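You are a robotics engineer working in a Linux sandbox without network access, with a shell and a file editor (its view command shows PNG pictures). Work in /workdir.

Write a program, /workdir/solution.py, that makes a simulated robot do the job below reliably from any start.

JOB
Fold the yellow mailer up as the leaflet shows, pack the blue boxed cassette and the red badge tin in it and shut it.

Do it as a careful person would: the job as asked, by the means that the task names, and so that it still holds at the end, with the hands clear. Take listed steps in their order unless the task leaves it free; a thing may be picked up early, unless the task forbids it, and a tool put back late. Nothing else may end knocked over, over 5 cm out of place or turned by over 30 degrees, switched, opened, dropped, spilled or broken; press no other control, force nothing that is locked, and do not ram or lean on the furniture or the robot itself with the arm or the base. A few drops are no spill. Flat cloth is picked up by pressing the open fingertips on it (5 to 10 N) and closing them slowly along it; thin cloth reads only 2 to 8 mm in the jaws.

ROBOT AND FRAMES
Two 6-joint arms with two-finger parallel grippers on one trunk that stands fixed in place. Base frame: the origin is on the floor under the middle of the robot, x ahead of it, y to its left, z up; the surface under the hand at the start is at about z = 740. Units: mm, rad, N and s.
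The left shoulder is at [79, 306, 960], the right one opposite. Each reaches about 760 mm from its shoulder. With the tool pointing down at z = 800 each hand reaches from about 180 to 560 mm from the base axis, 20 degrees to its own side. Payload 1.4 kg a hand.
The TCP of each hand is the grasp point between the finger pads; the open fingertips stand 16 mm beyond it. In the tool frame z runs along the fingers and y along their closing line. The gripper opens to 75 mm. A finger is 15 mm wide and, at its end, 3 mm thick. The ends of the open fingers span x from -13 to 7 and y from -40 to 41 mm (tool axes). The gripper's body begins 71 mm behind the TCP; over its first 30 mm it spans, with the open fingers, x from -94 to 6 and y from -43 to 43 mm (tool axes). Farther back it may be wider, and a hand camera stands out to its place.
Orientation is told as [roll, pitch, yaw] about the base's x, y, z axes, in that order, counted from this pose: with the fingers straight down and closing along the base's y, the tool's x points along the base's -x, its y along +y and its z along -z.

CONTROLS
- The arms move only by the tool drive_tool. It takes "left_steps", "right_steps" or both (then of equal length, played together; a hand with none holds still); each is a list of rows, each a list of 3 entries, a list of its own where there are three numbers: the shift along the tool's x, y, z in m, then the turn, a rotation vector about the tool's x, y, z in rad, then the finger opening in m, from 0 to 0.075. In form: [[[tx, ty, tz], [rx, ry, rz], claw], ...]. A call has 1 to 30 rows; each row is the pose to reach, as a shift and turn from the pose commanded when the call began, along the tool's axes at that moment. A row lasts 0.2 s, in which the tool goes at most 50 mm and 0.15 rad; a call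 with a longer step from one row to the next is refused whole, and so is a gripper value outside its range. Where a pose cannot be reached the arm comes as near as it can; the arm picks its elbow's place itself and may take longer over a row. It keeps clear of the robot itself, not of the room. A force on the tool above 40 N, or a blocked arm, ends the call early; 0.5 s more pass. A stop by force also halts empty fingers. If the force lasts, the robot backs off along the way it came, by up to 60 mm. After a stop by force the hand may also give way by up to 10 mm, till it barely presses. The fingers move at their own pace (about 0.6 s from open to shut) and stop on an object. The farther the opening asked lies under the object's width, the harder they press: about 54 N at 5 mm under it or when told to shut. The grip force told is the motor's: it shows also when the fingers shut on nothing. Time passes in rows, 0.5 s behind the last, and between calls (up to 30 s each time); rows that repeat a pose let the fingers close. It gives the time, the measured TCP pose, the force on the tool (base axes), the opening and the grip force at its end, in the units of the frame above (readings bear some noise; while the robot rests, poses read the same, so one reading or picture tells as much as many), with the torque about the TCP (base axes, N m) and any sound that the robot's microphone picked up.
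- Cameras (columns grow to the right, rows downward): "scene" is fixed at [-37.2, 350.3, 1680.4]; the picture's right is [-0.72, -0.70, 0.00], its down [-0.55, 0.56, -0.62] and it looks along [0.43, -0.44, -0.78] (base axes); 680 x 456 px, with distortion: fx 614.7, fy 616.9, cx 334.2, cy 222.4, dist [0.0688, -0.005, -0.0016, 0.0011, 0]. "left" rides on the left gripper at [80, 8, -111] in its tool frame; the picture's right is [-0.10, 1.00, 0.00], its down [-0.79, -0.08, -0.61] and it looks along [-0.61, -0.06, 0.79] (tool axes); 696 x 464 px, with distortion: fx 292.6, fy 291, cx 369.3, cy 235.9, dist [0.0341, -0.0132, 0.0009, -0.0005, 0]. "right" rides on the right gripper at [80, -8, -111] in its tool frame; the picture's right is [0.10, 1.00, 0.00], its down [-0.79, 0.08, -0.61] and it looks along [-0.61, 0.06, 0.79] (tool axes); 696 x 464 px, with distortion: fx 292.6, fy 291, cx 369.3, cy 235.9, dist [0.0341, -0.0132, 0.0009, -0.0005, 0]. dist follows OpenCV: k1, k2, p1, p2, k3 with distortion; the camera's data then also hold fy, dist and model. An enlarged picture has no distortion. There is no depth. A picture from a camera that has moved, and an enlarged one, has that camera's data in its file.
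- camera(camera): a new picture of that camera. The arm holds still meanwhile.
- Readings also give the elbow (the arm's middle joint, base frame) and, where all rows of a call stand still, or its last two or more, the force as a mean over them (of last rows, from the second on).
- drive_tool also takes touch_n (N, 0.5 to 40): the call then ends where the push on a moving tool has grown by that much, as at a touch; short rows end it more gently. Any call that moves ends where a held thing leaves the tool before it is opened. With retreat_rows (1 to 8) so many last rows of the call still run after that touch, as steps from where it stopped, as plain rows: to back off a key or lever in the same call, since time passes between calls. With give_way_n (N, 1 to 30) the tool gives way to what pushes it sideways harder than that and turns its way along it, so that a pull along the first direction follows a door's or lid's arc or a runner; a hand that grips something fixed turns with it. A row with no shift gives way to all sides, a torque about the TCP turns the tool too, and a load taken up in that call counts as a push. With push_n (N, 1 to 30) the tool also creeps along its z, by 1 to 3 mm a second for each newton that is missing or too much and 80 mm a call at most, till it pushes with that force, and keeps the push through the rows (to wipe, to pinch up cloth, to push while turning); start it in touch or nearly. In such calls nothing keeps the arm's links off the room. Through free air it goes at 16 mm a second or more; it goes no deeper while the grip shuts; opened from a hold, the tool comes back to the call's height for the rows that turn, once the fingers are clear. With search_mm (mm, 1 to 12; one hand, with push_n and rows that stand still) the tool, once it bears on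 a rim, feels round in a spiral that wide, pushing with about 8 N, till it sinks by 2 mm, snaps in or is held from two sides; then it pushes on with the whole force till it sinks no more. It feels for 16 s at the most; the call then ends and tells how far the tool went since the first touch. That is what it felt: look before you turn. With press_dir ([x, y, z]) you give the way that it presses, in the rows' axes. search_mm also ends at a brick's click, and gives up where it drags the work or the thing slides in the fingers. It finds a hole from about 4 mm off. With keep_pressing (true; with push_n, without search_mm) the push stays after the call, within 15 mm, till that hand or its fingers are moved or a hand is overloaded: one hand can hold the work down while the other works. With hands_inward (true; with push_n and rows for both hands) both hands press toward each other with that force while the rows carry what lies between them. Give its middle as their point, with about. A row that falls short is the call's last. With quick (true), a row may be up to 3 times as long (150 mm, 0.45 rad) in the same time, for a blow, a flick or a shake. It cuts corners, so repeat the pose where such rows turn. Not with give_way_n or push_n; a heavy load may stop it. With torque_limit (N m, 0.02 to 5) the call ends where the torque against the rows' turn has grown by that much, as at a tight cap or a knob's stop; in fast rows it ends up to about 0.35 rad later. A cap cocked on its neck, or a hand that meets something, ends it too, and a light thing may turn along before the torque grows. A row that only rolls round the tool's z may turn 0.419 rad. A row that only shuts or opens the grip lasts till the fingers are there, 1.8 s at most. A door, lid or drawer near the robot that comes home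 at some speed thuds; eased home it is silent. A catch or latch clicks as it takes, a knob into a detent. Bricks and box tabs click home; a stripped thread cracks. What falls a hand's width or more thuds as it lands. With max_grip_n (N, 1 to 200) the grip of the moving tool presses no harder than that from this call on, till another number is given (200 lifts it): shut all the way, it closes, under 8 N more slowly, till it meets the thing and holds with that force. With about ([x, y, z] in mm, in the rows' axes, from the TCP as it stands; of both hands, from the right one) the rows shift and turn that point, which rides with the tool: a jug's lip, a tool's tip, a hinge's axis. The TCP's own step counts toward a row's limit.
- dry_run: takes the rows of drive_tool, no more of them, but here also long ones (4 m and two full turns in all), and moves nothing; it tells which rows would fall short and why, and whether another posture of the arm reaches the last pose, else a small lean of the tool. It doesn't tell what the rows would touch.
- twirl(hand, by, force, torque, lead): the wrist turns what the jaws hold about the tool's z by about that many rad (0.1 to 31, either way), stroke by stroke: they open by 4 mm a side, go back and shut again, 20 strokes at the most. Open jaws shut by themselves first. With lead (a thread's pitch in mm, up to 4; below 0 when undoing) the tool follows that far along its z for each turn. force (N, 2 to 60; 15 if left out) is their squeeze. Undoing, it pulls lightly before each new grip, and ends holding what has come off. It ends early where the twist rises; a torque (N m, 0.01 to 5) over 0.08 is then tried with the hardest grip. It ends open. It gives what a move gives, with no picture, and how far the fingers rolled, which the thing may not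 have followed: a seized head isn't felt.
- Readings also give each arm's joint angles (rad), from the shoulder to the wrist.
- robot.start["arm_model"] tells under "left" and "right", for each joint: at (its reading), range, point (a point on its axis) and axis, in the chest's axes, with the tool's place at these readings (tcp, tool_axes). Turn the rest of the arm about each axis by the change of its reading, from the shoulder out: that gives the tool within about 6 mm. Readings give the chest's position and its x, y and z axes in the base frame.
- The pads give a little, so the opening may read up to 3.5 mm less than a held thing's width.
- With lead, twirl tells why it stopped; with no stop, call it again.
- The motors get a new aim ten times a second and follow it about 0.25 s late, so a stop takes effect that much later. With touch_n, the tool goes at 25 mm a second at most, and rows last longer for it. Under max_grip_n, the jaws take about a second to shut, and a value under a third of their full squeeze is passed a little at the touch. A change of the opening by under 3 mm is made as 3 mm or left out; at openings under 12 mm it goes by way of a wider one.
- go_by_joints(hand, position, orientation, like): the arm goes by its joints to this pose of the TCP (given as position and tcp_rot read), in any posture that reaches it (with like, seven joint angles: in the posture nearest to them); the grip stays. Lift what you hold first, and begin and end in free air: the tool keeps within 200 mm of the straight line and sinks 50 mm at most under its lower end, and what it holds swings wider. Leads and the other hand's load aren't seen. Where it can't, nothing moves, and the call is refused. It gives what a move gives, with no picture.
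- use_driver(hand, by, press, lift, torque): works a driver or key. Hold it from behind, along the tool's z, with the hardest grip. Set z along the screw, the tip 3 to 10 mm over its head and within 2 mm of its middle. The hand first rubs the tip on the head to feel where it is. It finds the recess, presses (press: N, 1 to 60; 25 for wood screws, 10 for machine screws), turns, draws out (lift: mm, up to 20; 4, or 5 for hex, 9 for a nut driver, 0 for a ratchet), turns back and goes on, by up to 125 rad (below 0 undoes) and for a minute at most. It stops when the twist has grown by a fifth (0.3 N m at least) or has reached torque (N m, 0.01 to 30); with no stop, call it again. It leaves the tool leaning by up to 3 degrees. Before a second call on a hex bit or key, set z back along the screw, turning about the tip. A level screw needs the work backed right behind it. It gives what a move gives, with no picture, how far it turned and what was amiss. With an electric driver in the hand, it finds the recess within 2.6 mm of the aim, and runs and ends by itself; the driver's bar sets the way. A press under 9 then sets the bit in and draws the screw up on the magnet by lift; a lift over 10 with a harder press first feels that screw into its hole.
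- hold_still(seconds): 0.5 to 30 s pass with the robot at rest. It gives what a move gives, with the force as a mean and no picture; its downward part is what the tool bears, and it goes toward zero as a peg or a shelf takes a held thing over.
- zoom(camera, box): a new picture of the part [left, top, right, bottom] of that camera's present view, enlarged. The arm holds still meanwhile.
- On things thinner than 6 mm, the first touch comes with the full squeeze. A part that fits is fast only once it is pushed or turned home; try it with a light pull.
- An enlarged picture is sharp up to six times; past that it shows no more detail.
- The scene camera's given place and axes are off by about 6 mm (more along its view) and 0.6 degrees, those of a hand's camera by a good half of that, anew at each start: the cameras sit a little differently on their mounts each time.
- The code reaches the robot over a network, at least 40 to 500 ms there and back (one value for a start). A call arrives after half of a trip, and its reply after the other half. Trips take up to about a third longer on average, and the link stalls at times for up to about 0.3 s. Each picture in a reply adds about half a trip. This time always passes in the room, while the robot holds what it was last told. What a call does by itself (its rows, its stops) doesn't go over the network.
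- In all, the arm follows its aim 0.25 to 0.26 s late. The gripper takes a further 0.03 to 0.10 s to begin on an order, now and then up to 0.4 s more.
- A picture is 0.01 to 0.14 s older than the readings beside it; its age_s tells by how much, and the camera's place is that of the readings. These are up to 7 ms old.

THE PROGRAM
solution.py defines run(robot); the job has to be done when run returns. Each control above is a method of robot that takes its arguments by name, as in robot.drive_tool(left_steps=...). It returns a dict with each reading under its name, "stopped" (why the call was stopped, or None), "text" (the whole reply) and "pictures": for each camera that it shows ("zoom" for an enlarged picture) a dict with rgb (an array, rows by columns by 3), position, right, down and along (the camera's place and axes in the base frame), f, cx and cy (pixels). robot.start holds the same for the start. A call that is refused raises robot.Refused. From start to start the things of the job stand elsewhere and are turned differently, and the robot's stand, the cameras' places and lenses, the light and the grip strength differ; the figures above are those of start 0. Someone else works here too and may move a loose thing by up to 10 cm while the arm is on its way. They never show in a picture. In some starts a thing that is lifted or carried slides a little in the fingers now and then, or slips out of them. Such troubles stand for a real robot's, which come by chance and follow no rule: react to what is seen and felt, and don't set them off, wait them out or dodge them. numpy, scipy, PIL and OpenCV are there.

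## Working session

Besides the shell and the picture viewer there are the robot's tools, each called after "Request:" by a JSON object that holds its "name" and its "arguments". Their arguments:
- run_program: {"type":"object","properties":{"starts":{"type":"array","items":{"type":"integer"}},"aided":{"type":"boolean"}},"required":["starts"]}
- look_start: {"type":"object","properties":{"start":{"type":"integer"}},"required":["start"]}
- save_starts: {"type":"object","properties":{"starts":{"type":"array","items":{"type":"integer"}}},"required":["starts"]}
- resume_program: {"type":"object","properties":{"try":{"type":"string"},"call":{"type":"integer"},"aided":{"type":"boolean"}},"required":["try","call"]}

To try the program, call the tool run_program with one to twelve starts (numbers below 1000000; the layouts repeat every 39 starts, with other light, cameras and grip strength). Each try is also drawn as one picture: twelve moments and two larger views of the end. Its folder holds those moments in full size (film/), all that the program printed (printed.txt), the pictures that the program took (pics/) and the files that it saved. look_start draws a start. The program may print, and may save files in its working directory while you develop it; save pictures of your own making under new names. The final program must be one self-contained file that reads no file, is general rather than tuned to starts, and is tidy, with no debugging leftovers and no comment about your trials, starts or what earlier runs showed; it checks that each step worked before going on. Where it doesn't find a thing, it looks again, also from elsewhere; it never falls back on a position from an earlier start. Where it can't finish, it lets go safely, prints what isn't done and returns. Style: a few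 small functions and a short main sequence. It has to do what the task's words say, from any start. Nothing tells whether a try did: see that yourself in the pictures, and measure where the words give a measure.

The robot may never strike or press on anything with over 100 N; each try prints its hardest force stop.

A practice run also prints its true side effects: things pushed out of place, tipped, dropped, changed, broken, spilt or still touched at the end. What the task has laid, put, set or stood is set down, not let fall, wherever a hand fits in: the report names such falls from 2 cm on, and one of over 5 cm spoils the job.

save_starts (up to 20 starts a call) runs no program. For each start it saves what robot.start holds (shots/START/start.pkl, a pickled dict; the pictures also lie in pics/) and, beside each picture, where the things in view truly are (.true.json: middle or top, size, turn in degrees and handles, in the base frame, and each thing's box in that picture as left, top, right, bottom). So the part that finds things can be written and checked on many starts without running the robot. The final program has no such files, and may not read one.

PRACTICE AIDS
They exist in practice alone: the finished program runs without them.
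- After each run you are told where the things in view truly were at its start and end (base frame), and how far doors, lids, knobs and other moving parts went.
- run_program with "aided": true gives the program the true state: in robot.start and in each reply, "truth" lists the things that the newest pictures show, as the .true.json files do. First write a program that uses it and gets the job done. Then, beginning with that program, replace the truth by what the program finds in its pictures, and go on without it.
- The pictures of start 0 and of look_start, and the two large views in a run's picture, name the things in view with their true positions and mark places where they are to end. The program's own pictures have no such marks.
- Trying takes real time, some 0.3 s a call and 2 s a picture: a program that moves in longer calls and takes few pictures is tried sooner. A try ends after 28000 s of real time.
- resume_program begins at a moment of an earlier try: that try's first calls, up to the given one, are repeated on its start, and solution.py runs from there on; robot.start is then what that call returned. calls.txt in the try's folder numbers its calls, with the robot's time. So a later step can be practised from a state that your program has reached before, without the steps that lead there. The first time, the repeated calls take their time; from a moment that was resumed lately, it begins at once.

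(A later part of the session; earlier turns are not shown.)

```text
truly, at the end (base frame, mm): yellow mailer middle [425.0, 0.0, 741.0], turned -89.0 degrees; blue boxed cassette middle [406.0, 311.0, 783.0], turned -90.0 degrees; yellow mailer inside top [429.0, 0.0, 743.0], turned -89.0 degrees; red badge tin middle [364.0, -370.0, 749.0], turned 158.0 degrees; yellow mailer left front ear middle [385.0, 86.0, 775.0], turned to 75.7 degrees (shut 90.0, open 0.0); yellow mailer left back ear middle [463.0, 87.0, 776.0], turned to 75.1 degrees (shut 90.0, open 0.0); yellow mailer left outer wall middle [423.0, 114.0, 744.0], turned to 4.4 degrees (shut 90.0, open 0.0); yellow mailer left wall top middle [422.0, 148.0, 746.0], turned to 0.6 degrees (shut 90.0, open 0.0); yellow mailer left inner wall middle [422.0, 178.0, 759.0], turned to 19.9 degrees (shut 90.0, open 0.0); yellow mailer front wall middle [364.0, -1.0, 771.0], turned to 77.5 degrees (shut 90.0, open 0.0); yellow mailer left lid wing middle [534.0, 96.0, 835.0], turned to -1.2 degrees (shut 90.0, open 0.0); yellow mailer back wall middle [487.0, 1.0, 771.0], turned to 73.6 degrees (shut 90.0, open 0.0); yellow mailer right front ear middle [388.0, -85.0, 775.0], turned to 78.9 degrees (shut 90.0, open 0.0); yellow mailer right lid wing middle [537.0, -92.0, 835.0], turned to -1.3 degrees (shut 90.0, open 0.0); yellow mailer right back ear middle [465.0, -77.0, 776.0], turned to 93.7 degrees (shut 90.0, open 0.0); yellow mailer right inner wall middle [427.0, -133.0, 785.0], turned to 41.5 degrees (shut 90.0, open 0.0)
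truly, parts that move: yellow mailer left front ear turns from 90 (shut) to 0 (open) degrees: -0 at the start, -23 to 156.5 on the way, 75.7 at the end; yellow mailer left outer wall turns from 90 (shut) to 0 (open) degrees: -0 at the start, -0.1 to 10.5 on the way, 4.4 at the end; yellow mailer left wall top turns from 90 (shut) to 0 (open) degrees: 0 at the start, -0.6 to 5.5 on the way, 0.6 at the end; yellow mailer left inner wall turns from 90 (shut) to 0 (open) degrees: 0 at the start, 0 to 21.5 on the way, 19.9 at the end; yellow mailer front wall turns from 90 (shut) to 0 (open) degrees: 0 at the start, 0 to 144.7 on the way, 77.5 at the end; yellow mailer right wall top turns from 90 (shut) to 0 (open) degrees: 0 at the start, -1.4 to 109 on the way, 64.5 at the end; yellow mailer right inner wall turns from 90 (shut) to 0 (open) degrees: 0 at the start, 0 to 77 on the way, 41.5 at the end; yellow mailer right outer wall turns from 90 (shut) to 0 (open) degrees: -0 at the start, -0.1 to 92.1 on the way, 8.5 at the end
Stopped: the tabs do not click into their slots. Not done: rolling the right wall

start 6: the program ran to its end; ended at 1243 s after 668 calls; force stops 3, the hardest at 50 N; side effects: none; picture: runs/063_start6/film.png
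truly, at the start (base frame, mm): yellow mailer middle [462.0, -41.0, 741.0], turned -73.0 degrees; blue boxed cassette middle [520.0, 282.0, 783.0], turned -92.0 degrees; yellow mailer inside top [466.0, -40.0, 743.0], turned -73.0 degrees; red badge tin middle [484.0, -416.0, 749.0], turned -170.0 degrees; cassette stand middle [520.0, 282.0, 750.0], turned -92.0 degrees; yellow mailer left inner wall middle [410.0, 132.0, 741.0], turned to 0.0 degrees (shut 90.0, open 0.0); yellow mailer left wall top middle [419.0, 100.0, 741.0], turned to 0.0 degrees (shut 90.0, open 0.0)
truly, at the end (base frame, mm): yellow mailer middle [466.0, -54.0, 741.0], turned -82.0 degrees; blue boxed cassette middle [520.0, 282.0, 783.0], turned -92.0 degrees; yellow mailer inside top [469.0, -53.0, 743.0], turned -82.0 degrees; red badge tin middle [484.0, -416.0, 749.0], turned -170.0 degrees; yellow mailer left front ear middle [423.0, 20.0, 772.0], turned to 91.4 degrees (shut 90.0, open 0.0); yellow mailer right inner wall middle [478.0, -147.0, 809.0], turned to 60.8 degrees (shut 90.0, open 0.0); yellow mailer left back ear middle [486.0, 29.0, 772.0], turned to 89.8 degrees (shut 90.0, open 0.0); yellow mailer right wall top middle [482.0, -174.0, 793.0], turned to 42.5 degrees (shut 90.0, open 0.0); yellow mailer right front ear middle [445.0, -135.0, 772.0], turned to 96.8 degrees (shut 90.0, open 0.0); yellow mailer front wall middle [411.0, -62.0, 772.0], turned to 87.4 degrees (shut 90.0, open 0.0); yellow mailer left lid wing middle [535.0, 51.0, 848.0], turned to -0.2 degrees (shut 90.0, open 0.0); yellow mailer left outer wall middle [450.0, 59.0, 742.0], turned to 0.4 degrees (shut 90.0, open 0.0); yellow mailer right outer wall middle [480.0, -156.0, 765.0], turned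 to 51.3 degrees (shut 90.0, open 0.0); yellow mailer left wall top middle [445.0, 92.0, 742.0], turned to -0.0 degrees (shut 90.0, open 0.0); yellow mailer right back ear middle [508.0, -129.0, 772.0], turned to 90.0 degrees (shut 90.0, open 0.0); yellow mailer right lid wing middle [561.0, -136.0, 848.0], turned to -1.1 degrees (shut 90.0, open 0.0)
truly, parts that move: yellow mailer left inner wall turns from 90 (shut) to 0 (open) degrees: 0 at the start, 0 to 55.2 on the way, 23.1 at the end; yellow mailer left wall top turns from 90 (shut) to 0 (open) degrees: 0 at the start, -0.5 to 5.6 on the way, -0 at the end; yellow mailer left outer wall turns from 90 (shut) to 0 (open) degrees: -0 at the start, -0.1 to 9.7 on the way, 0.4 at the end; yellow mailer right front ear turns from 90 (shut) to 0 (open) degrees: -0 at the start, -25.7 to 161.6 on the way, 96.8 at the end; yellow mailer right outer wall turns from 90 (shut) to 0 (open) degrees: -0 at the start, -0.4 to 92.1 on the way, 51.3 at the end; yellow mailer left back ear turns from 90 (shut) to 0 (open) degrees: 0 at the start, -59.9 to 150.3 on the way, 89.8 at the end; yellow mailer right wall top turns from 90 (shut) to 0 (open) degrees: 0 at the start, -0.7 to 118.4 on the way, 42.5 at the end; yellow mailer right inner wall turns from 90 (shut) to 0 (open) degrees: 0 at the start, 0 to 115.6 on the way, 60.8 at the end
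Stopped: stopped in row 12 (right hand): the force on the tool passed its limit at 50 N (the readings are from after the stop); the commanded pose is now the measured one. Not done: rolling the right wall

start 7: the program ran to its end; ended at 1457 s after 818 calls; force stops 0; side effects: none; picture: runs/063_start7/film.png
truly, at the start (base frame, mm): yellow mailer middle [464.0, 51.0, 741.0], turned -108.0 degrees; blue boxed cassette middle [552.0, 429.0, 783.0], turned -91.0 degrees; yellow mailer inside top [467.0, 50.0, 743.0], turned -108.0 degrees; red badge tin middle [472.0, -216.0, 749.0], turned -176.0 degrees; yellow mailer right front ear middle [353.0, -22.0, 741.0], turned to -0.0 degrees (shut 90.0, open 0.0); yellow mailer right wall top middle [419.0, -90.0, 741.0], turned to 0.0 degrees (shut 90.0, open 0.0); yellow mailer right inner wall middle [408.0, -121.0, 741.0], turned to 0.0 degrees (shut 90.0, open 0.0); yellow mailer right outer wall middle [429.0, -57.0, 741.0], turned to -0.0 degrees (shut 90.0, open 0.0); yellow mailer front wall middle [383.0, 77.0, 741.0], turned to 0.0 degrees (shut 90.0, open 0.0); yellow mailer right back ear middle [511.0, -73.0, 741.0], turned to 0.0 degrees (shut 90.0, open 0.0); yellow mailer left front ear middle [416.0, 175.0, 741.0], turned to -0.0 degrees (shut 90.0, open 0.0); yellow mailer back wall middle [544.0, 26.0, 741.0], turned to -0.0 degrees (shut 90.0, open 0.0); yellow mailer left outer wall middle [498.0, 160.0, 741.0], turned to -0.0 degrees (shut 90.0, open 0.0); cassette stand middle [552.0, 429.0, 750.0], turned -91.0 degrees; yellow mailer right lid wing middle [595.0, -90.0, 741.0], turned to 0.0 degrees (shut 90.0, open 0.0); yellow mailer left wall top middle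 [508.0, 192.0, 741.0], turned to 0.0 degrees (shut 90.0, open 0.0)
truly, at the end (base frame, mm): yellow mailer middle [344.0, 14.0, 741.0], turned -92.0 degrees; yellow mailer right lid wing middle [342.0, -78.0, 814.0], turned to -27.1 degrees (shut 90.0, open 0.0); yellow mailer right wall top middle [342.0, -67.0, 802.0], turned to 94.6 degrees (shut 90.0, open 0.0); yellow mailer left wall top middle [347.0, 94.0, 803.0], turned to 85.8 degrees (shut 90.0, open 0.0); yellow mailer right outer wall middle [342.0, -70.0, 772.0], turned to 89.6 degrees (shut 90.0, open 0.0); yellow mailer left outer wall middle [347.0, 97.0, 772.0], turned to 89.6 degrees (shut 90.0, open 0.0); yellow mailer left lid wing middle [346.0, 84.0, 781.0], turned to 93.6 degrees (shut 90.0, open 0.0); yellow mailer left inner wall middle [347.0, 90.0, 773.0], turned to 93.5 degrees (shut 90.0, open 0.0); yellow mailer lid middle [345.0, 14.0, 803.0], turned to 87.8 degrees (shut 90.0, open 0.0); yellow mailer tuck flap middle [293.0, 15.0, 777.0], turned to 91.8 degrees (shut 90.0, open 0.0); yellow mailer front wall middle [290.0, 15.0, 772.0], turned to 89.2 degrees (shut 90.0, open 0.0); yellow mailer back wall middle [398.0, 12.0, 772.0], turned to 91.2 degrees (shut 90.0, open 0.0); cassette stand middle [553.0, 429.0, 750.0], turned -91.0 degrees
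truly, parts that move: yellow mailer right front ear turns from 90 (shut) to 0 (open) degrees: -0 at the start, -26.8 to 157.2 on the way, 89.5 at the end; yellow mailer right wall top turns from 90 (shut) to 0 (open) degrees: 0 at the start, -1.9 to 98.8 on the way, 94.6 at the end; yellow mailer right inner wall turns from 90 (shut) to 0 (open) degrees: 0 at the start, 0 to 100 on the way, 84.7 at the end; yellow mailer right outer wall turns from 90 (shut) to 0 (open) degrees: -0 at the start, -0.3 to 90.7 on the way, 89.6 at the end; yellow mailer front wall turns from 90 (shut) to 0 (open) degrees: 0 at the start, 0 to 146 on the way, 89.2 at the end; yellow mailer right back ear turns from 90 (shut) to 0 (open) degrees: 0 at the start, -47.7 to 150.9 on the way, 89.5 at the end; yellow mailer left front ear turns from 90 (shut) to 0 (open) degrees: -0 at the start, -26.8 to 159.7 on the way, 89.5 at the end; yellow mailer back wall turns from 90 (shut) to 0 (open) degrees: -0 at the start, -0.2 to 151.7 on the way, 91.2 at the end
DONE 1456.8

start 8: the program ran to its end; ended at 1466 s after 722 calls; force stops 5, the hardest at 56 N; side effects: none; picture: runs/063_start8/film.png
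truly, at the start (base frame, mm): yellow mailer middle [365.0, -71.0, 741.0], turned -120.0 degrees; blue boxed cassette middle [392.0, 234.0, 783.0], turned -87.0 degrees; yellow mailer inside top [368.0, -73.0, 743.0], turned -120.0 degrees; red badge tin middle [362.0, -399.0, 749.0], turned -165.0 degrees; yellow mailer right outer wall middle [307.0, -170.0, 741.0], turned to -0.0 degrees (shut 90.0, open 0.0); yellow mailer right back ear middle [384.0, -203.0, 741.0], turned to 0.0 degrees (shut 90.0, open 0.0); yellow mailer right wall top middle [290.0, -199.0, 741.0], turned to 0.0 degrees (shut 90.0, open 0.0); yellow mailer left front ear middle [346.0, 60.0, 741.0], turned to -0.0 degrees (shut 90.0, open 0.0); yellow mailer right inner wall middle [273.0, -228.0, 741.0], turned to 0.0 degrees (shut 90.0, open 0.0); yellow mailer front wall middle [292.0, -29.0, 741.0], turned to 0.0 degrees (shut 90.0, open 0.0); yellow mailer right front ear middle [240.0, -119.0, 741.0], turned to -0.0 degrees (shut 90.0, open 0.0); yellow mailer right lid wing middle [461.0, -238.0, 741.0], turned to 0.0 degrees (shut 90.0, open 0.0); yellow mailer back wall middle [438.0, -114.0, 741.0], turned to -0.0 degrees (shut 90.0, open 0.0); yellow mailer left outer wall middle [422.0, 27.0, 741.0], turned to -0.0 degrees (shut 90.0, open 0.0); yellow mailer left wall top middle [440.0, 56.0, 741.0], turned to 0.0 degrees (shut 90.0, open 0.0); yellow mailer lid middle [509.0, -156.0, 741.0], turned to -0.0 degrees (shut 90.0, open 0.0)
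truly, at the end (base frame, mm): yellow mailer middle [441.0, -12.0, 741.0], turned -115.0 degrees; blue boxed cassette middle [392.0, 234.0, 783.0], turned -87.0 degrees; yellow mailer inside top [445.0, -14.0, 743.0], turned -115.0 degrees; red badge tin middle [274.0, -451.0, 749.0], turned -166.0 degrees; yellow mailer left front ear middle [444.0, 73.0, 773.0], turned to 92.9 degrees (shut 90.0, open 0.0); yellow mailer left back ear middle [506.0, 48.0, 773.0], turned to 85.8 degrees (shut 90.0, open 0.0); yellow mailer left lid wing middle [567.0, 34.0, 843.0], turned to 0.1 degrees (shut 90.0, open 0.0); yellow mailer left outer wall middle [489.0, 91.0, 742.0], turned to 0.3 degrees (shut 90.0, open 0.0); yellow mailer right lid wing middle [488.0, -138.0, 843.0], turned to -1.3 degrees (shut 90.0, open 0.0); yellow mailer left wall top middle [503.0, 122.0, 742.0], turned to 0.0 degrees (shut 90.0, open 0.0); yellow mailer front wall middle [389.0, 12.0, 772.0], turned to 84.3 degrees (shut 90.0, open 0.0); yellow mailer back wall middle [493.0, -36.0, 772.0], turned to 83.1 degrees (shut 90.0, open 0.0); yellow mailer lid middle [527.0, -52.0, 843.0], turned to -32.3 degrees (shut 90.0, open 0.0); yellow mailer left inner wall middle [516.0, 150.0, 754.0], turned to 22.6 degrees (shut 90.0, open 0.0); yellow mailer right inner wall middle [389.0, -123.0, 796.0], turned to 41.0 degrees (shut 90.0, open 0.0); yellow mailer tuck flap middle [562.0, -68.0, 909.0], turned to 26.5 degrees (shut 90.0, open 0.0)
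truly, parts that move: yellow mailer right outer wall turns from 90 (shut) to 0 (open) degrees: -0 at the start, -0.1 to 93.3 on the way, 23.2 at the end; yellow mailer right back ear turns from 90 (shut) to 0 (open) degrees: 0 at the start, -50.8 to 157.7 on the way, 94.4 at the end; yellow mailer right wall top turns from 90 (shut) to 0 (open) degrees: 0 at the start, -1.9 to 107 on the way, 62.7 at the end; yellow mailer left front ear turns from 90 (shut) to 0 (open) degrees: -0 at the start, -25.2 to 156.3 on the way, 92.9 at the end; yellow mailer right inner wall turns from 90 (shut) to 0 (open) degrees: 0 at the start, 0 to 77.4 on the way, 41 at the end; yellow mailer front wall turns from 90 (shut) to 0 (open) degrees: 0 at the start, 0 to 145.4 on the way, 84.3 at the end; yellow mailer right front ear turns from 90 (shut) to 0 (open) degrees: -0 at the start, -24.8 to 160.1 on the way, 95.9 at the end; yellow mailer right lid wing turns from 90 (shut) to 0 (open) degrees: 0 at the start, -4.4 to 0.1 on the way, -1.3 at the end
Stopped: the tabs do not click into their slots. Not done: rolling the right wall

start 9: the program ran to its end; ended at 1408 s after 679 calls; force stops 2, the hardest at 50 N; side effects: none; picture: runs/063_start9/film.png
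truly, at the start (base frame, mm): yellow mailer middle [363.0, 49.0, 741.0], turned -86.0 degrees; blue boxed cassette middle [443.0, 321.0, 783.0], turned -93.0 degrees; yellow mailer inside top [367.0, 49.0, 743.0], turned -86.0 degrees; red badge tin middle [386.0, -299.0, 749.0], turned 174.0 degrees; yellow mailer right front ear middle [287.0, -60.0, 741.0], turned to -0.0 degrees (shut 90.0, open 0.0); yellow mailer front wall middle [279.0, 43.0, 741.0], turned to 0.0 degrees (shut 90.0, open 0.0); yellow mailer right outer wall middle [371.0, -65.0, 741.0], turned to -0.0 degrees (shut 90.0, open 0.0); yellow mailer right wall top middle [373.0, -99.0, 741.0], turned to 0.0 degrees (shut 90.0, open 0.0); yellow mailer right inner wall middle [375.0, -132.0, 741.0], turned to 0.0 degrees (shut 90.0, open 0.0); yellow mailer right back ear middle [453.0, -49.0, 741.0], turned to 0.0 degrees (shut 90.0, open 0.0); yellow mailer left front ear middle [274.0, 147.0, 741.0], turned to -0.0 degrees (shut 90.0, open 0.0); yellow mailer back wall middle [448.0, 54.0, 741.0], turned to -0.0 degrees (shut 90.0, open 0.0); yellow mailer left outer wall middle [356.0, 162.0, 741.0], turned to -0.0 degrees (shut 90.0, open 0.0); yellow mailer left wall top middle [354.0, 196.0, 741.0], turned to 0.0 degrees (shut 90.0, open 0.0); yellow mailer right lid wing middle [537.0, -35.0, 741.0], turned to 0.0 degrees (shut 90.0, open 0.0); cassette stand middle [443.0, 321.0, 750.0], turned -93.0 degrees
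truly, at the end (base frame, mm): yellow mailer middle [422.0, -39.0, 741.0], turned -95.0 degrees; blue boxed cassette middle [443.0, 321.0, 783.0], turned -93.0 degrees; yellow mailer inside top [426.0, -39.0, 743.0], turned -95.0 degrees; red badge tin middle [382.0, -361.0, 749.0], turned 171.0 degrees; yellow mailer left front ear middle [395.0, 44.0, 774.0], turned to 89.2 degrees (shut 90.0, open 0.0); yellow mailer left back ear middle [465.0, 38.0, 774.0], turned to 89.4 degrees (shut 90.0, open 0.0); yellow mailer left outer wall middle [433.0, 75.0, 743.0], turned to 2.0 degrees (shut 90.0, open 0.0); yellow mailer front wall middle [364.0, -33.0, 771.0], turned to 81.1 degrees (shut 90.0, open 0.0); yellow mailer left wall top middle [436.0, 108.0, 744.0], turned to 0.1 degrees (shut 90.0, open 0.0); yellow mailer left lid wing middle [530.0, 46.0, 842.0], turned to -1.2 degrees (shut 90.0, open 0.0); yellow mailer left inner wall middle [439.0, 140.0, 755.0], turned to 18.6 degrees (shut 90.0, open 0.0); yellow mailer back wall middle [482.0, -44.0, 772.0], turned to 79.4 degrees (shut 90.0, open 0.0); yellow mailer right lid wing middle [513.0, -142.0, 842.0], turned to -1.2 degrees (shut 90.0, open 0.0); yellow mailer lid middle [521.0, -48.0, 842.0], turned to -29.5 degrees (shut 90.0, open 0.0); yellow mailer right front ear middle [380.0, -112.0, 774.0], turned to 97.3 degrees (shut 90.0, open 0.0); yellow mailer right back ear middle [451.0, -119.0, 774.0], turned to 95.2 degrees (shut 90.0, open 0.0)
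truly, parts that move: yellow mailer right front ear turns from 90 (shut) to 0 (open) degrees: -0 at the start, -25.6 to 160.2 on the way, 97.3 at the end; yellow mailer front wall turns from 90 (shut) to 0 (open) degrees: 0 at the start, 0 to 145.6 on the way, 81.1 at the end; yellow mailer right outer wall turns from 90 (shut) to 0 (open) degrees: -0 at the start, -0.1 to 90.8 on the way, 10.1 at the end; yellow mailer right wall top turns from 90 (shut) to 0 (open) degrees: 0 at the start, -0.4 to 130.2 on the way, 119.9 at the end; yellow mailer right inner wall turns from 90 (shut) to 0 (open) degrees: 0 at the start, 0 to 80.9 on the way, 60.7 at the end; yellow mailer right back ear turns from 90 (shut) to 0 (open) degrees: 0 at the start, -53.3 to 149 on the way, 95.2 at the end; yellow mailer left front ear turns from 90 (shut) to 0 (open) degrees: -0 at the start, -25.6 to 153.3 on the way, 89.2 at the end; yellow mailer back wall turns from 90 (shut) to 0 (open) degrees: -0 at the start, -0 to 153.4 on the way, 79.4 at the end
Stopped: the tabs do not click into their slots. Not done: rolling the right wall

start 11: the program ran to its end; ended at 1125 s after 622 calls; force stops 7, the hardest at 50 N; side effects: none; picture: runs/063_start11/film.png
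truly, at the start (base frame, mm): yellow mailer middle [430.0, 15.0, 741.0], turned -125.0 degrees; blue boxed cassette middle [484.0, 333.0, 783.0], turned -92.0 degrees; yellow mailer inside top [434.0, 12.0, 743.0], turned -125.0 degrees; red badge tin middle [458.0, -343.0, 749.0], turned 165.0 degrees; yellow mailer front wall middle [362.0, 63.0, 741.0], turned to 0.0 degrees (shut 90.0, open 0.0); yellow mailer left front ear middle [422.0, 147.0, 741.0], turned to -0.0 degrees (shut 90.0, open 0.0); yellow mailer right front ear middle [303.0, -22.0, 741.0], turned to -0.0 degrees (shut 90.0, open 0.0); yellow mailer left outer wall middle [496.0, 108.0, 741.0], turned to -0.0 degrees (shut 90.0, open 0.0); yellow mailer left wall top middle [515.0, 136.0, 741.0], turned to 0.0 degrees (shut 90.0, open 0.0); yellow mailer right outer wall middle [365.0, -79.0, 741.0], turned to -0.0 degrees (shut 90.0, open 0.0); yellow mailer left inner wall middle [535.0, 163.0, 741.0], turned to 0.0 degrees (shut 90.0, open 0.0); yellow mailer right wall top middle [345.0, -106.0, 741.0], turned to 0.0 degrees (shut 90.0, open 0.0); cassette stand middle [484.0, 333.0, 750.0], turned -92.0 degrees; yellow mailer back wall middle [500.0, -34.0, 741.0], turned to -0.0 degrees (shut 90.0, open 0.0); yellow mailer left back ear middle [558.0, 52.0, 741.0], turned to 0.0 degrees (shut 90.0, open 0.0); yellow mailer right inner wall middle [326.0, -134.0, 741.0], turned to 0.0 degrees (shut 90.0, open 0.0)
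truly, at the end (base frame, mm): yellow mailer middle [421.0, -33.0, 741.0], turned -99.0 degrees; blue boxed cassette middle [483.0, 319.0, 783.0], turned -90.0 degrees; yellow mailer inside top [425.0, -33.0, 743.0], turned -99.0 degrees; red badge tin middle [520.0, -418.0, 749.0], turned 167.0 degrees; yellow mailer right wall top middle [408.0, -112.0, 803.0], turned to 88.2 degrees (shut 90.0, open 0.0); yellow mailer right front ear middle [378.0, -107.0, 771.0], turned to 89.6 degrees (shut 90.0, open 0.0); yellow mailer right inner wall middle [409.0, -108.0, 773.0], turned to 91.2 degrees (shut 90.0, open 0.0); yellow mailer right outer wall middle [408.0, -115.0, 772.0], turned to 89.5 degrees (shut 90.0, open 0.0); yellow mailer front wall middle [367.0, -24.0, 772.0], turned to 88.8 degrees (shut 90.0, open 0.0); yellow mailer right back ear middle [439.0, -117.0, 771.0], turned to 89.6 degrees (shut 90.0, open 0.0); yellow mailer right lid wing middle [484.0, -138.0, 850.0], turned to 0.9 degrees (shut 90.0, open 0.0); yellow mailer left inner wall middle [449.0, 143.0, 756.0], turned to 27.9 degrees (shut 90.0, open 0.0); yellow mailer lid middle [499.0, -45.0, 849.0], turned to -26.0 degrees (shut 90.0, open 0.0); cassette stand middle [484.0, 332.0, 750.0], turned -91.0 degrees; yellow mailer left wall top middle [444.0, 113.0, 742.0], turned to -0.2 degrees (shut 90.0, open 0.0); yellow mailer back wall middle [475.0, -41.0, 772.0], turned to 88.8 degrees (shut 90.0, open 0.0)
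truly, parts that move: yellow mailer front wall turns from 90 (shut) to 0 (open) degrees: 0 at the start, 0 to 145.7 on the way, 88.8 at the end; yellow mailer left front ear turns from 90 (shut) to 0 (open) degrees: -0 at the start, -25.8 to 160.1 on the way, 91.1 at the end; yellow mailer right front ear turns from 90 (shut) to 0 (open) degrees: -0 at the start, -25.8 to 168.2 on the way, 89.6 at the end; yellow mailer left outer wall turns from 90 (shut) to 0 (open) degrees: -0 at the start, -0.1 to 11.1 on the way, 0.2 at the end; yellow mailer left wall top turns from 90 (shut) to 0 (open) degrees: 0 at the start, -0.2 to 5.8 on the way, -0.2 at the end; yellow mailer right outer wall turns from 90 (shut) to 0 (open) degrees: -0 at the start, -0.3 to 91 on the way, 89.5 at the end; yellow mailer left inner wall turns from 90 (shut) to 0 (open) degrees: 0 at the start, 0 to 64.7 on the way, 27.9 at the end; yellow mailer right wall top turns from 90 (shut) to 0 (open) degrees: 0 at the start, -2 to 98.6 on the way, 88.2 at the end
Stopped: stopped in row 2 (left hand): the force on the tool passed its limit at 44 N (the readings are from after the stop); the commanded pose is now the measured one. Not done: rolling the left wall

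start 12: the program ran to its end; ended at 1110 s after 633 calls; force stops 5, the hardest at 46 N; side effects: none; picture: runs/063_start12/film.png
truly, at the start (base frame, mm): yellow mailer middle [349.0, 81.0, 741.0], turned -126.0 degrees; blue boxed cassette middle [390.0, 349.0, 783.0], turned -87.0 degrees; yellow mailer inside top [352.0, 78.0, 743.0], turned -126.0 degrees; red badge tin middle [408.0, -276.0, 749.0], turned 169.0 degrees; yellow mailer right back ear middle [356.0, -52.0, 741.0], turned to 0.0 degrees (shut 90.0, open 0.0); yellow mailer right wall top middle [263.0, -39.0, 741.0], turned to 0.0 degrees (shut 90.0, open 0.0); yellow mailer right inner wall middle [243.0, -66.0, 741.0], turned to 0.0 degrees (shut 90.0, open 0.0); yellow mailer right outer wall middle [282.0, -12.0, 741.0], turned to -0.0 degrees (shut 90.0, open 0.0); yellow mailer right lid wing middle [430.0, -94.0, 741.0], turned to 0.0 degrees (shut 90.0, open 0.0); yellow mailer back wall middle [418.0, 31.0, 741.0], turned to -0.0 degrees (shut 90.0, open 0.0); yellow mailer front wall middle [281.0, 130.0, 741.0], turned to 0.0 degrees (shut 90.0, open 0.0); yellow mailer right front ear middle [221.0, 45.0, 741.0], turned to -0.0 degrees (shut 90.0, open 0.0); yellow mailer left front ear middle [342.0, 213.0, 741.0], turned to -0.0 degrees (shut 90.0, open 0.0); yellow mailer lid middle [485.0, -17.0, 741.0], turned to -0.0 degrees (shut 90.0, open 0.0); yellow mailer left outer wall middle [416.0, 173.0, 741.0], turned to -0.0 degrees (shut 90.0, open 0.0); yellow mailer left wall top middle [435.0, 201.0, 741.0], turned to 0.0 degrees (shut 90.0, open 0.0)
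truly, at the end (base frame, mm): yellow mailer middle [456.0, 77.0, 741.0], turned -81.0 degrees; blue boxed cassette middle [390.0, 349.0, 783.0], turned -87.0 degrees; yellow mailer inside top [460.0, 78.0, 743.0], turned -81.0 degrees; red badge tin middle [408.0, -403.0, 749.0], turned 168.0 degrees; yellow mailer left front ear middle [412.0, 149.0, 771.0], turned to 95.6 degrees (shut 90.0, open 0.0); yellow mailer right inner wall middle [472.0, -23.0, 811.0], turned to 65.3 degrees (shut 90.0, open 0.0); yellow mailer left back ear middle [474.0, 162.0, 772.0], turned to 88.9 degrees (shut 90.0, open 0.0); yellow mailer front wall middle [402.0, 68.0, 772.0], turned to 88.2 degrees (shut 90.0, open 0.0); yellow mailer left lid wing middle [523.0, 184.0, 848.0], turned to -1.4 degrees (shut 90.0, open 0.0); yellow mailer right front ear middle [437.0, -1.0, 771.0], turned to 103.0 degrees (shut 90.0, open 0.0); yellow mailer left outer wall middle [437.0, 190.0, 742.0], turned to 1.2 degrees (shut 90.0, open 0.0); yellow mailer right wall top middle [476.0, -46.0, 790.0], turned to 30.6 degrees (shut 90.0, open 0.0); yellow mailer left wall top middle [432.0, 223.0, 743.0], turned to 0.0 degrees (shut 90.0, open 0.0); yellow mailer right outer wall middle [473.0, -25.0, 764.0], turned to 47.8 degrees (shut 90.0, open 0.0); yellow mailer lid middle [538.0, 91.0, 848.0], turned to -25.6 degrees (shut 90.0, open 0.0); yellow mailer back wall middle [511.0, 87.0, 772.0], turned to 86.6 degrees (shut 90.0, open 0.0)
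truly, parts that move: yellow mailer right back ear turns from 90 (shut) to 0 (open) degrees: 0 at the start, -47.9 to 170.2 on the way, 95.7 at the end; yellow mailer right wall top turns from 90 (shut) to 0 (open) degrees: 0 at the start, -0.5 to 98.9 on the way, 30.6 at the end; yellow mailer right inner wall turns from 90 (shut) to 0 (open) degrees: 0 at the start, 0 to 122.9 on the way, 65.3 at the end; yellow mailer right outer wall turns from 90 (shut) to 0 (open) degrees: -0 at the start, -0.1 to 91.2 on the way, 47.8 at the end; yellow mailer right lid wing turns from 90 (shut) to 0 (open) degrees: 0 at the start, -8 to 2.6 on the way, 0.8 at the end; yellow mailer back wall turns from 90 (shut) to 0 (open) degrees: -0 at the start, -0.1 to 151.8 on the way, 86.6 at the end; yellow mailer front wall turns from 90 (shut) to 0 (open) degrees: 0 at the start, 0 to 147 on the way, 88.2 at the end; yellow mailer right front ear turns from 90 (shut) to 0 (open) degrees: -0 at the start, -27.9 to 171.9 on the way, 103 at the end
Stopped: stopped in row 12 (right hand): the force on the tool passed its limit at 43 N (the readings are from after the stop); the commanded pose is now the measured one. Not done: rolling the right wall

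start 13: the program ran to its end; ended at 1292 s after 697 calls; force stops 6, the hardest at 49 N; side effects: none; picture: runs/063_start13/film.png
truly, at the start (base frame, mm): yellow mailer middle [407.0, 22.0, 741.0], turned -157.0 degrees; blue boxed cassette middle [438.0, 248.0, 783.0], turned -88.0 degrees; yellow mailer inside top [409.0, 19.0, 743.0], turned -157.0 degrees; red badge tin middle [407.0, -373.0, 749.0], turned -175.0 degrees; yellow mailer right back ear middle [344.0, -95.0, 741.0], turned to 0.0 degrees (shut 90.0, open 0.0); yellow mailer right lid wing middle [386.0, -169.0, 741.0], turned to 0.0 degrees (shut 90.0, open 0.0); yellow mailer right wall top middle [271.0, -35.0, 741.0], turned to 0.0 degrees (shut 90.0, open 0.0); yellow mailer right inner wall middle [240.0, -48.0, 741.0], turned to 0.0 degrees (shut 90.0, open 0.0); yellow mailer right outer wall middle [302.0, -22.0, 741.0], turned to -0.0 degrees (shut 90.0, open 0.0); yellow mailer back wall middle [440.0, -56.0, 741.0], turned to -0.0 degrees (shut 90.0, open 0.0); yellow mailer lid middle [473.0, -132.0, 741.0], turned to -0.0 degrees (shut 90.0, open 0.0); order slip middle [520.0, 730.0, 880.0], its own corners [[415.0, 804.0, 880.0], [415.0, 656.0, 880.0], [625.0, 656.0, 880.0], [625.0, 804.0, 880.0]], 99% lying open; yellow mailer right front ear middle [279.0, 58.0, 741.0], turned to -0.0 degrees (shut 90.0, open 0.0); yellow mailer tuck flap middle [504.0, -205.0, 741.0], turned to -0.0 degrees (shut 90.0, open 0.0); yellow mailer front wall middle [374.0, 100.0, 741.0], turned to 0.0 degrees (shut 90.0, open 0.0); cassette stand middle [438.0, 248.0, 750.0], turned -88.0 degrees
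truly, at the end (base frame, mm): yellow mailer middle [459.0, 25.0, 745.0], turned -98.0 degrees; blue boxed cassette middle [441.0, 300.0, 783.0], turned -88.0 degrees; yellow mailer inside top [463.0, 25.0, 746.0], turned -98.0 degrees; red badge tin middle [405.0, -430.0, 749.0], turned -176.0 degrees; yellow mailer left front ear middle [437.0, 106.0, 780.0], turned to 95.8 degrees (shut 90.0, open 0.0); yellow mailer front wall middle [403.0, 33.0, 778.0], turned to 81.2 degrees (shut 90.0, open 0.0); yellow mailer left back ear middle [507.0, 102.0, 775.0], turned to 85.0 degrees (shut 90.0, open 0.0); yellow mailer right inner wall middle [448.0, -90.0, 807.0], turned to 40.9 degrees (shut 90.0, open 0.0); yellow mailer left outer wall middle [474.0, 138.0, 745.0], turned to 0.5 degrees (shut 90.0, open 0.0); yellow mailer back wall middle [519.0, 17.0, 771.0], turned to 81.2 degrees (shut 90.0, open 0.0); yellow mailer left lid wing middle [571.0, 105.0, 842.0], turned to -1.3 degrees (shut 90.0, open 0.0); yellow mailer lid middle [558.0, 12.0, 842.0], turned to -25.7 degrees (shut 90.0, open 0.0); yellow mailer left wall top middle [479.0, 172.0, 746.0], turned to 1.2 degrees (shut 90.0, open 0.0); yellow mailer right front ear middle [416.0, -47.0, 780.0], turned to 96.2 degrees (shut 90.0, open 0.0); yellow mailer right lid wing middle [546.0, -82.0, 842.0], turned to -1.0 degrees (shut 90.0, open 0.0); yellow mailer right wall top middle [443.0, -109.0, 781.0], turned to 57.5 degrees (shut 90.0, open 0.0)
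truly, parts that move: yellow mailer right back ear turns from 90 (shut) to 0 (open) degrees: 0 at the start, -50.2 to 156.6 on the way, 93.4 at the end; yellow mailer right lid wing turns from 90 (shut) to 0 (open) degrees: 0 at the start, -1.3 to 1.4 on the way, -1 at the end; yellow mailer right wall top turns from 90 (shut) to 0 (open) degrees: 0 at the start, -1.9 to 98.4 on the way, 57.5 at the end; yellow mailer right inner wall turns from 90 (shut) to 0 (open) degrees: 0 at the start, 0 to 72.3 on the way, 40.9 at the end; yellow mailer right outer wall turns from 90 (shut) to 0 (open) degrees: -0 at the start, -0.2 to 91.9 on the way, 31.7 at the end; yellow mailer back wall turns from 90 (shut) to 0 (open) degrees: -0 at the start, -0.1 to 152.9 on the way, 81.2 at the end; yellow mailer lid turns from 90 (shut) to 0 (open) degrees: -0 at the start, -52.1 to 9.6 on the way, -25.7 at the end; yellow mailer right front ear turns from 90 (shut) to 0 (open) degrees: -0 at the start, -26.5 to 160.8 on the way, 96.2 at the end
Stopped: the tabs do not click into their slots. Not done: rolling the right wall

start 14: the program ran to its end; ended at 1099 s after 627 calls; force stops 9, the hardest at 51 N; side effects: none; picture: runs/063_start14/film.png
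truly, at the start (base frame, mm): yellow mailer middle [394.0, -43.0, 741.0], turned -81.0 degrees; blue boxed cassette middle [457.0, 252.0, 783.0], turned -89.0 degrees; yellow mailer inside top [398.0, -42.0, 743.0], turned -81.0 degrees; red badge tin middle [470.0, -392.0, 749.0], turned -168.0 degrees; yellow mailer left inner wall middle [367.0, 136.0, 741.0], turned to 0.0 degrees (shut 90.0, open 0.0); yellow mailer left wall top middle [372.0, 103.0, 741.0], turned to 0.0 degrees (shut 90.0, open 0.0); yellow mailer left front ear middle [296.0, 47.0, 741.0], turned to -0.0 degrees (shut 90.0, open 0.0); yellow mailer left outer wall middle [377.0, 70.0, 741.0], turned to -0.0 degrees (shut 90.0, open 0.0); yellow mailer left back ear middle [460.0, 72.0, 741.0], turned to 0.0 degrees (shut 90.0, open 0.0); yellow mailer front wall middle [311.0, -56.0, 741.0], turned to 0.0 degrees (shut 90.0, open 0.0); yellow mailer right front ear middle [327.0, -158.0, 741.0], turned to -0.0 degrees (shut 90.0, open 0.0); cassette stand middle [457.0, 252.0, 750.0], turned -89.0 degrees; yellow mailer right outer wall middle [411.0, -156.0, 741.0], turned to -0.0 degrees (shut 90.0, open 0.0); yellow mailer back wall middle [478.0, -30.0, 741.0], turned to -0.0 degrees (shut 90.0, open 0.0); yellow mailer right wall top middle [416.0, -189.0, 741.0], turned to 0.0 degrees (shut 90.0, open 0.0); yellow mailer right inner wall middle [421.0, -222.0, 741.0], turned to 0.0 degrees (shut 90.0, open 0.0)
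truly, at the end (base frame, mm): yellow mailer middle [434.0, -41.0, 741.0], turned -93.0 degrees; blue boxed cassette middle [460.0, 206.0, 783.0], turned -86.0 degrees; yellow mailer inside top [438.0, -42.0, 743.0], turned -93.0 degrees; red badge tin middle [466.0, -430.0, 749.0], turned -168.0 degrees; yellow mailer right wall top middle [430.0, -122.0, 803.0], turned to 85.3 degrees (shut 90.0, open 0.0); yellow mailer right front ear middle [399.0, -120.0, 771.0], turned to 89.5 degrees (shut 90.0, open 0.0); yellow mailer right inner wall middle [430.0, -118.0, 773.0], turned to 94.7 degrees (shut 90.0, open 0.0); yellow mailer right outer wall middle [430.0, -125.0, 772.0], turned to 89.6 degrees (shut 90.0, open 0.0); cassette stand middle [457.0, 246.0, 750.0], turned -86.0 degrees; yellow mailer right back ear middle [461.0, -123.0, 771.0], turned to 89.5 degrees (shut 90.0, open 0.0); yellow mailer front wall middle [379.0, -39.0, 772.0], turned to 88.7 degrees (shut 90.0, open 0.0); yellow mailer right lid wing middle [511.0, -140.0, 849.0], turned to 0.3 degrees (shut 90.0, open 0.0); yellow mailer left inner wall middle [442.0, 130.0, 765.0], turned to 43.3 degrees (shut 90.0, open 0.0); yellow mailer lid middle [515.0, -45.0, 848.0], turned to -27.2 degrees (shut 90.0, open 0.0); yellow mailer back wall middle [489.0, -44.0, 772.0], turned to 88.2 degrees (shut 90.0, open 0.0); yellow mailer left wall top middle [441.0, 106.0, 743.0], turned to 1.9 degrees (shut 90.0, open 0.0)
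truly, parts that move: yellow mailer left inner wall turns from 90 (shut) to 0 (open) degrees: 0 at the start, -0.1 to 83.4 on the way, 43.3 at the end; yellow mailer left wall top turns from 90 (shut) to 0 (open) degrees: 0 at the start, -1.2 to 12 on the way, 1.9 at the end; yellow mailer left front ear turns from 90 (shut) to 0 (open) degrees: -0 at the start, -27.3 to 167.8 on the way, 94 at the end; yellow mailer left outer wall turns from 90 (shut) to 0 (open) degrees: -0 at the start, -0.1 to 7.2 on the way, 4.2 at the end; yellow mailer left back ear turns from 90 (shut) to 0 (open) degrees: 0 at the start, -52.6 to 151.1 on the way, 90.1 at the end; yellow mailer front wall turns from 90 (shut) to 0 (open) degrees: 0 at the start, 0 to 146.2 on the way, 88.7 at the end; yellow mailer right front ear turns from 90 (shut) to 0 (open) degrees: -0 at the start, -27.3 to 160.3 on the way, 89.5 at the end; yellow mailer right outer wall turns from 90 (shut) to 0 (open) degrees: -0 at the start, -0.1 to 91.9 on the way, 89.6 at the end
Stopped: stopped in row 2 (left hand): the force on the tool passed its limit at 40 N (the readings are from after the stop); the commanded pose is now the measured one. Not done: rolling the left wall

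start 17: the program ran to its end; ended at 1221 s after 702 calls; force stops 3, the hardest at 45 N; side effects: none; picture: runs/063_start17/film.png
truly, at the start (base frame, mm): yellow mailer middle [438.0, 22.0, 741.0], turned 37.0 degrees; blue boxed cassette middle [420.0, 410.0, 783.0], turned -90.0 degrees; yellow mailer inside top [436.0, 25.0, 743.0], turned 37.0 degrees; red badge tin middle [420.0, -220.0, 749.0], turned 177.0 degrees; yellow mailer tuck flap middle [289.0, 218.0, 741.0], turned to -0.0 degrees (shut 90.0, open 0.0); yellow mailer lid middle [337.0, 155.0, 741.0], turned to -0.0 degrees (shut 90.0, open 0.0); yellow mailer right lid wing middle [411.0, 213.0, 741.0], turned to 0.0 degrees (shut 90.0, open 0.0); yellow mailer left lid wing middle [261.0, 98.0, 741.0], turned to 0.0 degrees (shut 90.0, open 0.0); yellow mailer back wall middle [387.0, 89.0, 741.0], turned to -0.0 degrees (shut 90.0, open 0.0); yellow mailer right back ear middle [470.0, 151.0, 741.0], turned to 0.0 degrees (shut 90.0, open 0.0); cassette stand middle [420.0, 410.0, 750.0], turned -90.0 degrees; yellow mailer left back ear middle [305.0, 25.0, 741.0], turned to 0.0 degrees (shut 90.0, open 0.0); yellow mailer right outer wall middle [529.0, 91.0, 741.0], turned to -0.0 degrees (shut 90.0, open 0.0); yellow mailer right wall top middle [556.0, 111.0, 741.0], turned to 0.0 degrees (shut 90.0, open 0.0); yellow mailer right inner wall middle [582.0, 132.0, 741.0], turned to 0.0 degrees (shut 90.0, open 0.0); yellow mailer left outer wall middle [347.0, -47.0, 741.0], turned to -0.0 degrees (shut 90.0, open 0.0)
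truly, at the end (base frame, mm): yellow mailer middle [445.0, -38.0, 741.0], turned -97.0 degrees; blue boxed cassette middle [420.0, 410.0, 783.0], turned -90.0 degrees; yellow mailer inside top [449.0, -38.0, 743.0], turned -97.0 degrees; yellow mailer left front ear middle [414.0, 47.0, 777.0], turned to 90.5 degrees (shut 90.0, open 0.0); yellow mailer left back ear middle [493.0, 38.0, 775.0], turned to 88.0 degrees (shut 90.0, open 0.0); yellow mailer left outer wall middle [460.0, 75.0, 743.0], turned to 2.2 degrees (shut 90.0, open 0.0); yellow mailer front wall middle [382.0, -30.0, 770.0], turned to 70.3 degrees (shut 90.0, open 0.0); yellow mailer left lid wing middle [560.0, 43.0, 840.0], turned to 0.0 degrees (shut 90.0, open 0.0); yellow mailer left wall top middle [464.0, 109.0, 744.0], turned to 0.7 degrees (shut 90.0, open 0.0); yellow mailer left inner wall middle [467.0, 135.0, 764.0], turned to 37.9 degrees (shut 90.0, open 0.0); yellow mailer right front ear middle [395.0, -110.0, 777.0], turned to 95.1 degrees (shut 90.0, open 0.0); yellow mailer back wall middle [506.0, -45.0, 771.0], turned to 76.7 degrees (shut 90.0, open 0.0); yellow mailer right lid wing middle [538.0, -144.0, 838.0], turned to -6.2 degrees (shut 90.0, open 0.0); yellow mailer right back ear middle [473.0, -119.0, 775.0], turned to 97.3 degrees (shut 90.0, open 0.0); yellow mailer right wall top middle [428.0, -177.0, 760.0], turned to 105.3 degrees (shut 90.0, open 0.0); yellow mailer lid middle [548.0, -51.0, 840.0], turned to -28.8 degrees (shut 90.0, open 0.0)
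truly, parts that move: yellow mailer tuck flap turns from 90 (shut) to 0 (open) degrees: -0 at the start, -0 to 64.3 on the way, 22.6 at the end; yellow mailer lid turns from 90 (shut) to 0 (open) degrees: -0 at the start, -52.7 to 9.7 on the way, -28.8 at the end; yellow mailer right lid wing turns from 90 (shut) to 0 (open) degrees: 0 at the start, -6.3 to 1.4 on the way, -6.2 at the end; yellow mailer left lid wing turns from 90 (shut) to 0 (open) degrees: 0 at the start, 0 to 0.1 on the way, 0 at the end; yellow mailer back wall turns from 90 (shut) to 0 (open) degrees: -0 at the start, -0 to 153.4 on the way, 76.7 at the end; yellow mailer right back ear turns from 90 (shut) to 0 (open) degrees: 0 at the start, -53.5 to 152.1 on the way, 97.3 at the end; yellow mailer left back ear turns from 90 (shut) to 0 (open) degrees: 0 at the start, -53.5 to 152.5 on the way, 88 at the end; yellow mailer right outer wall turns from 90 (shut) to 0 (open) degrees: -0 at the start, -0.3 to 93.4 on the way, 14.3 at the end
Stopped: stopped in row 9 (left hand): the force on the tool passed its limit at 40 N (the readings are from after the stop); the commanded pose is now the measured one. Not done: rolling the right wall
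```

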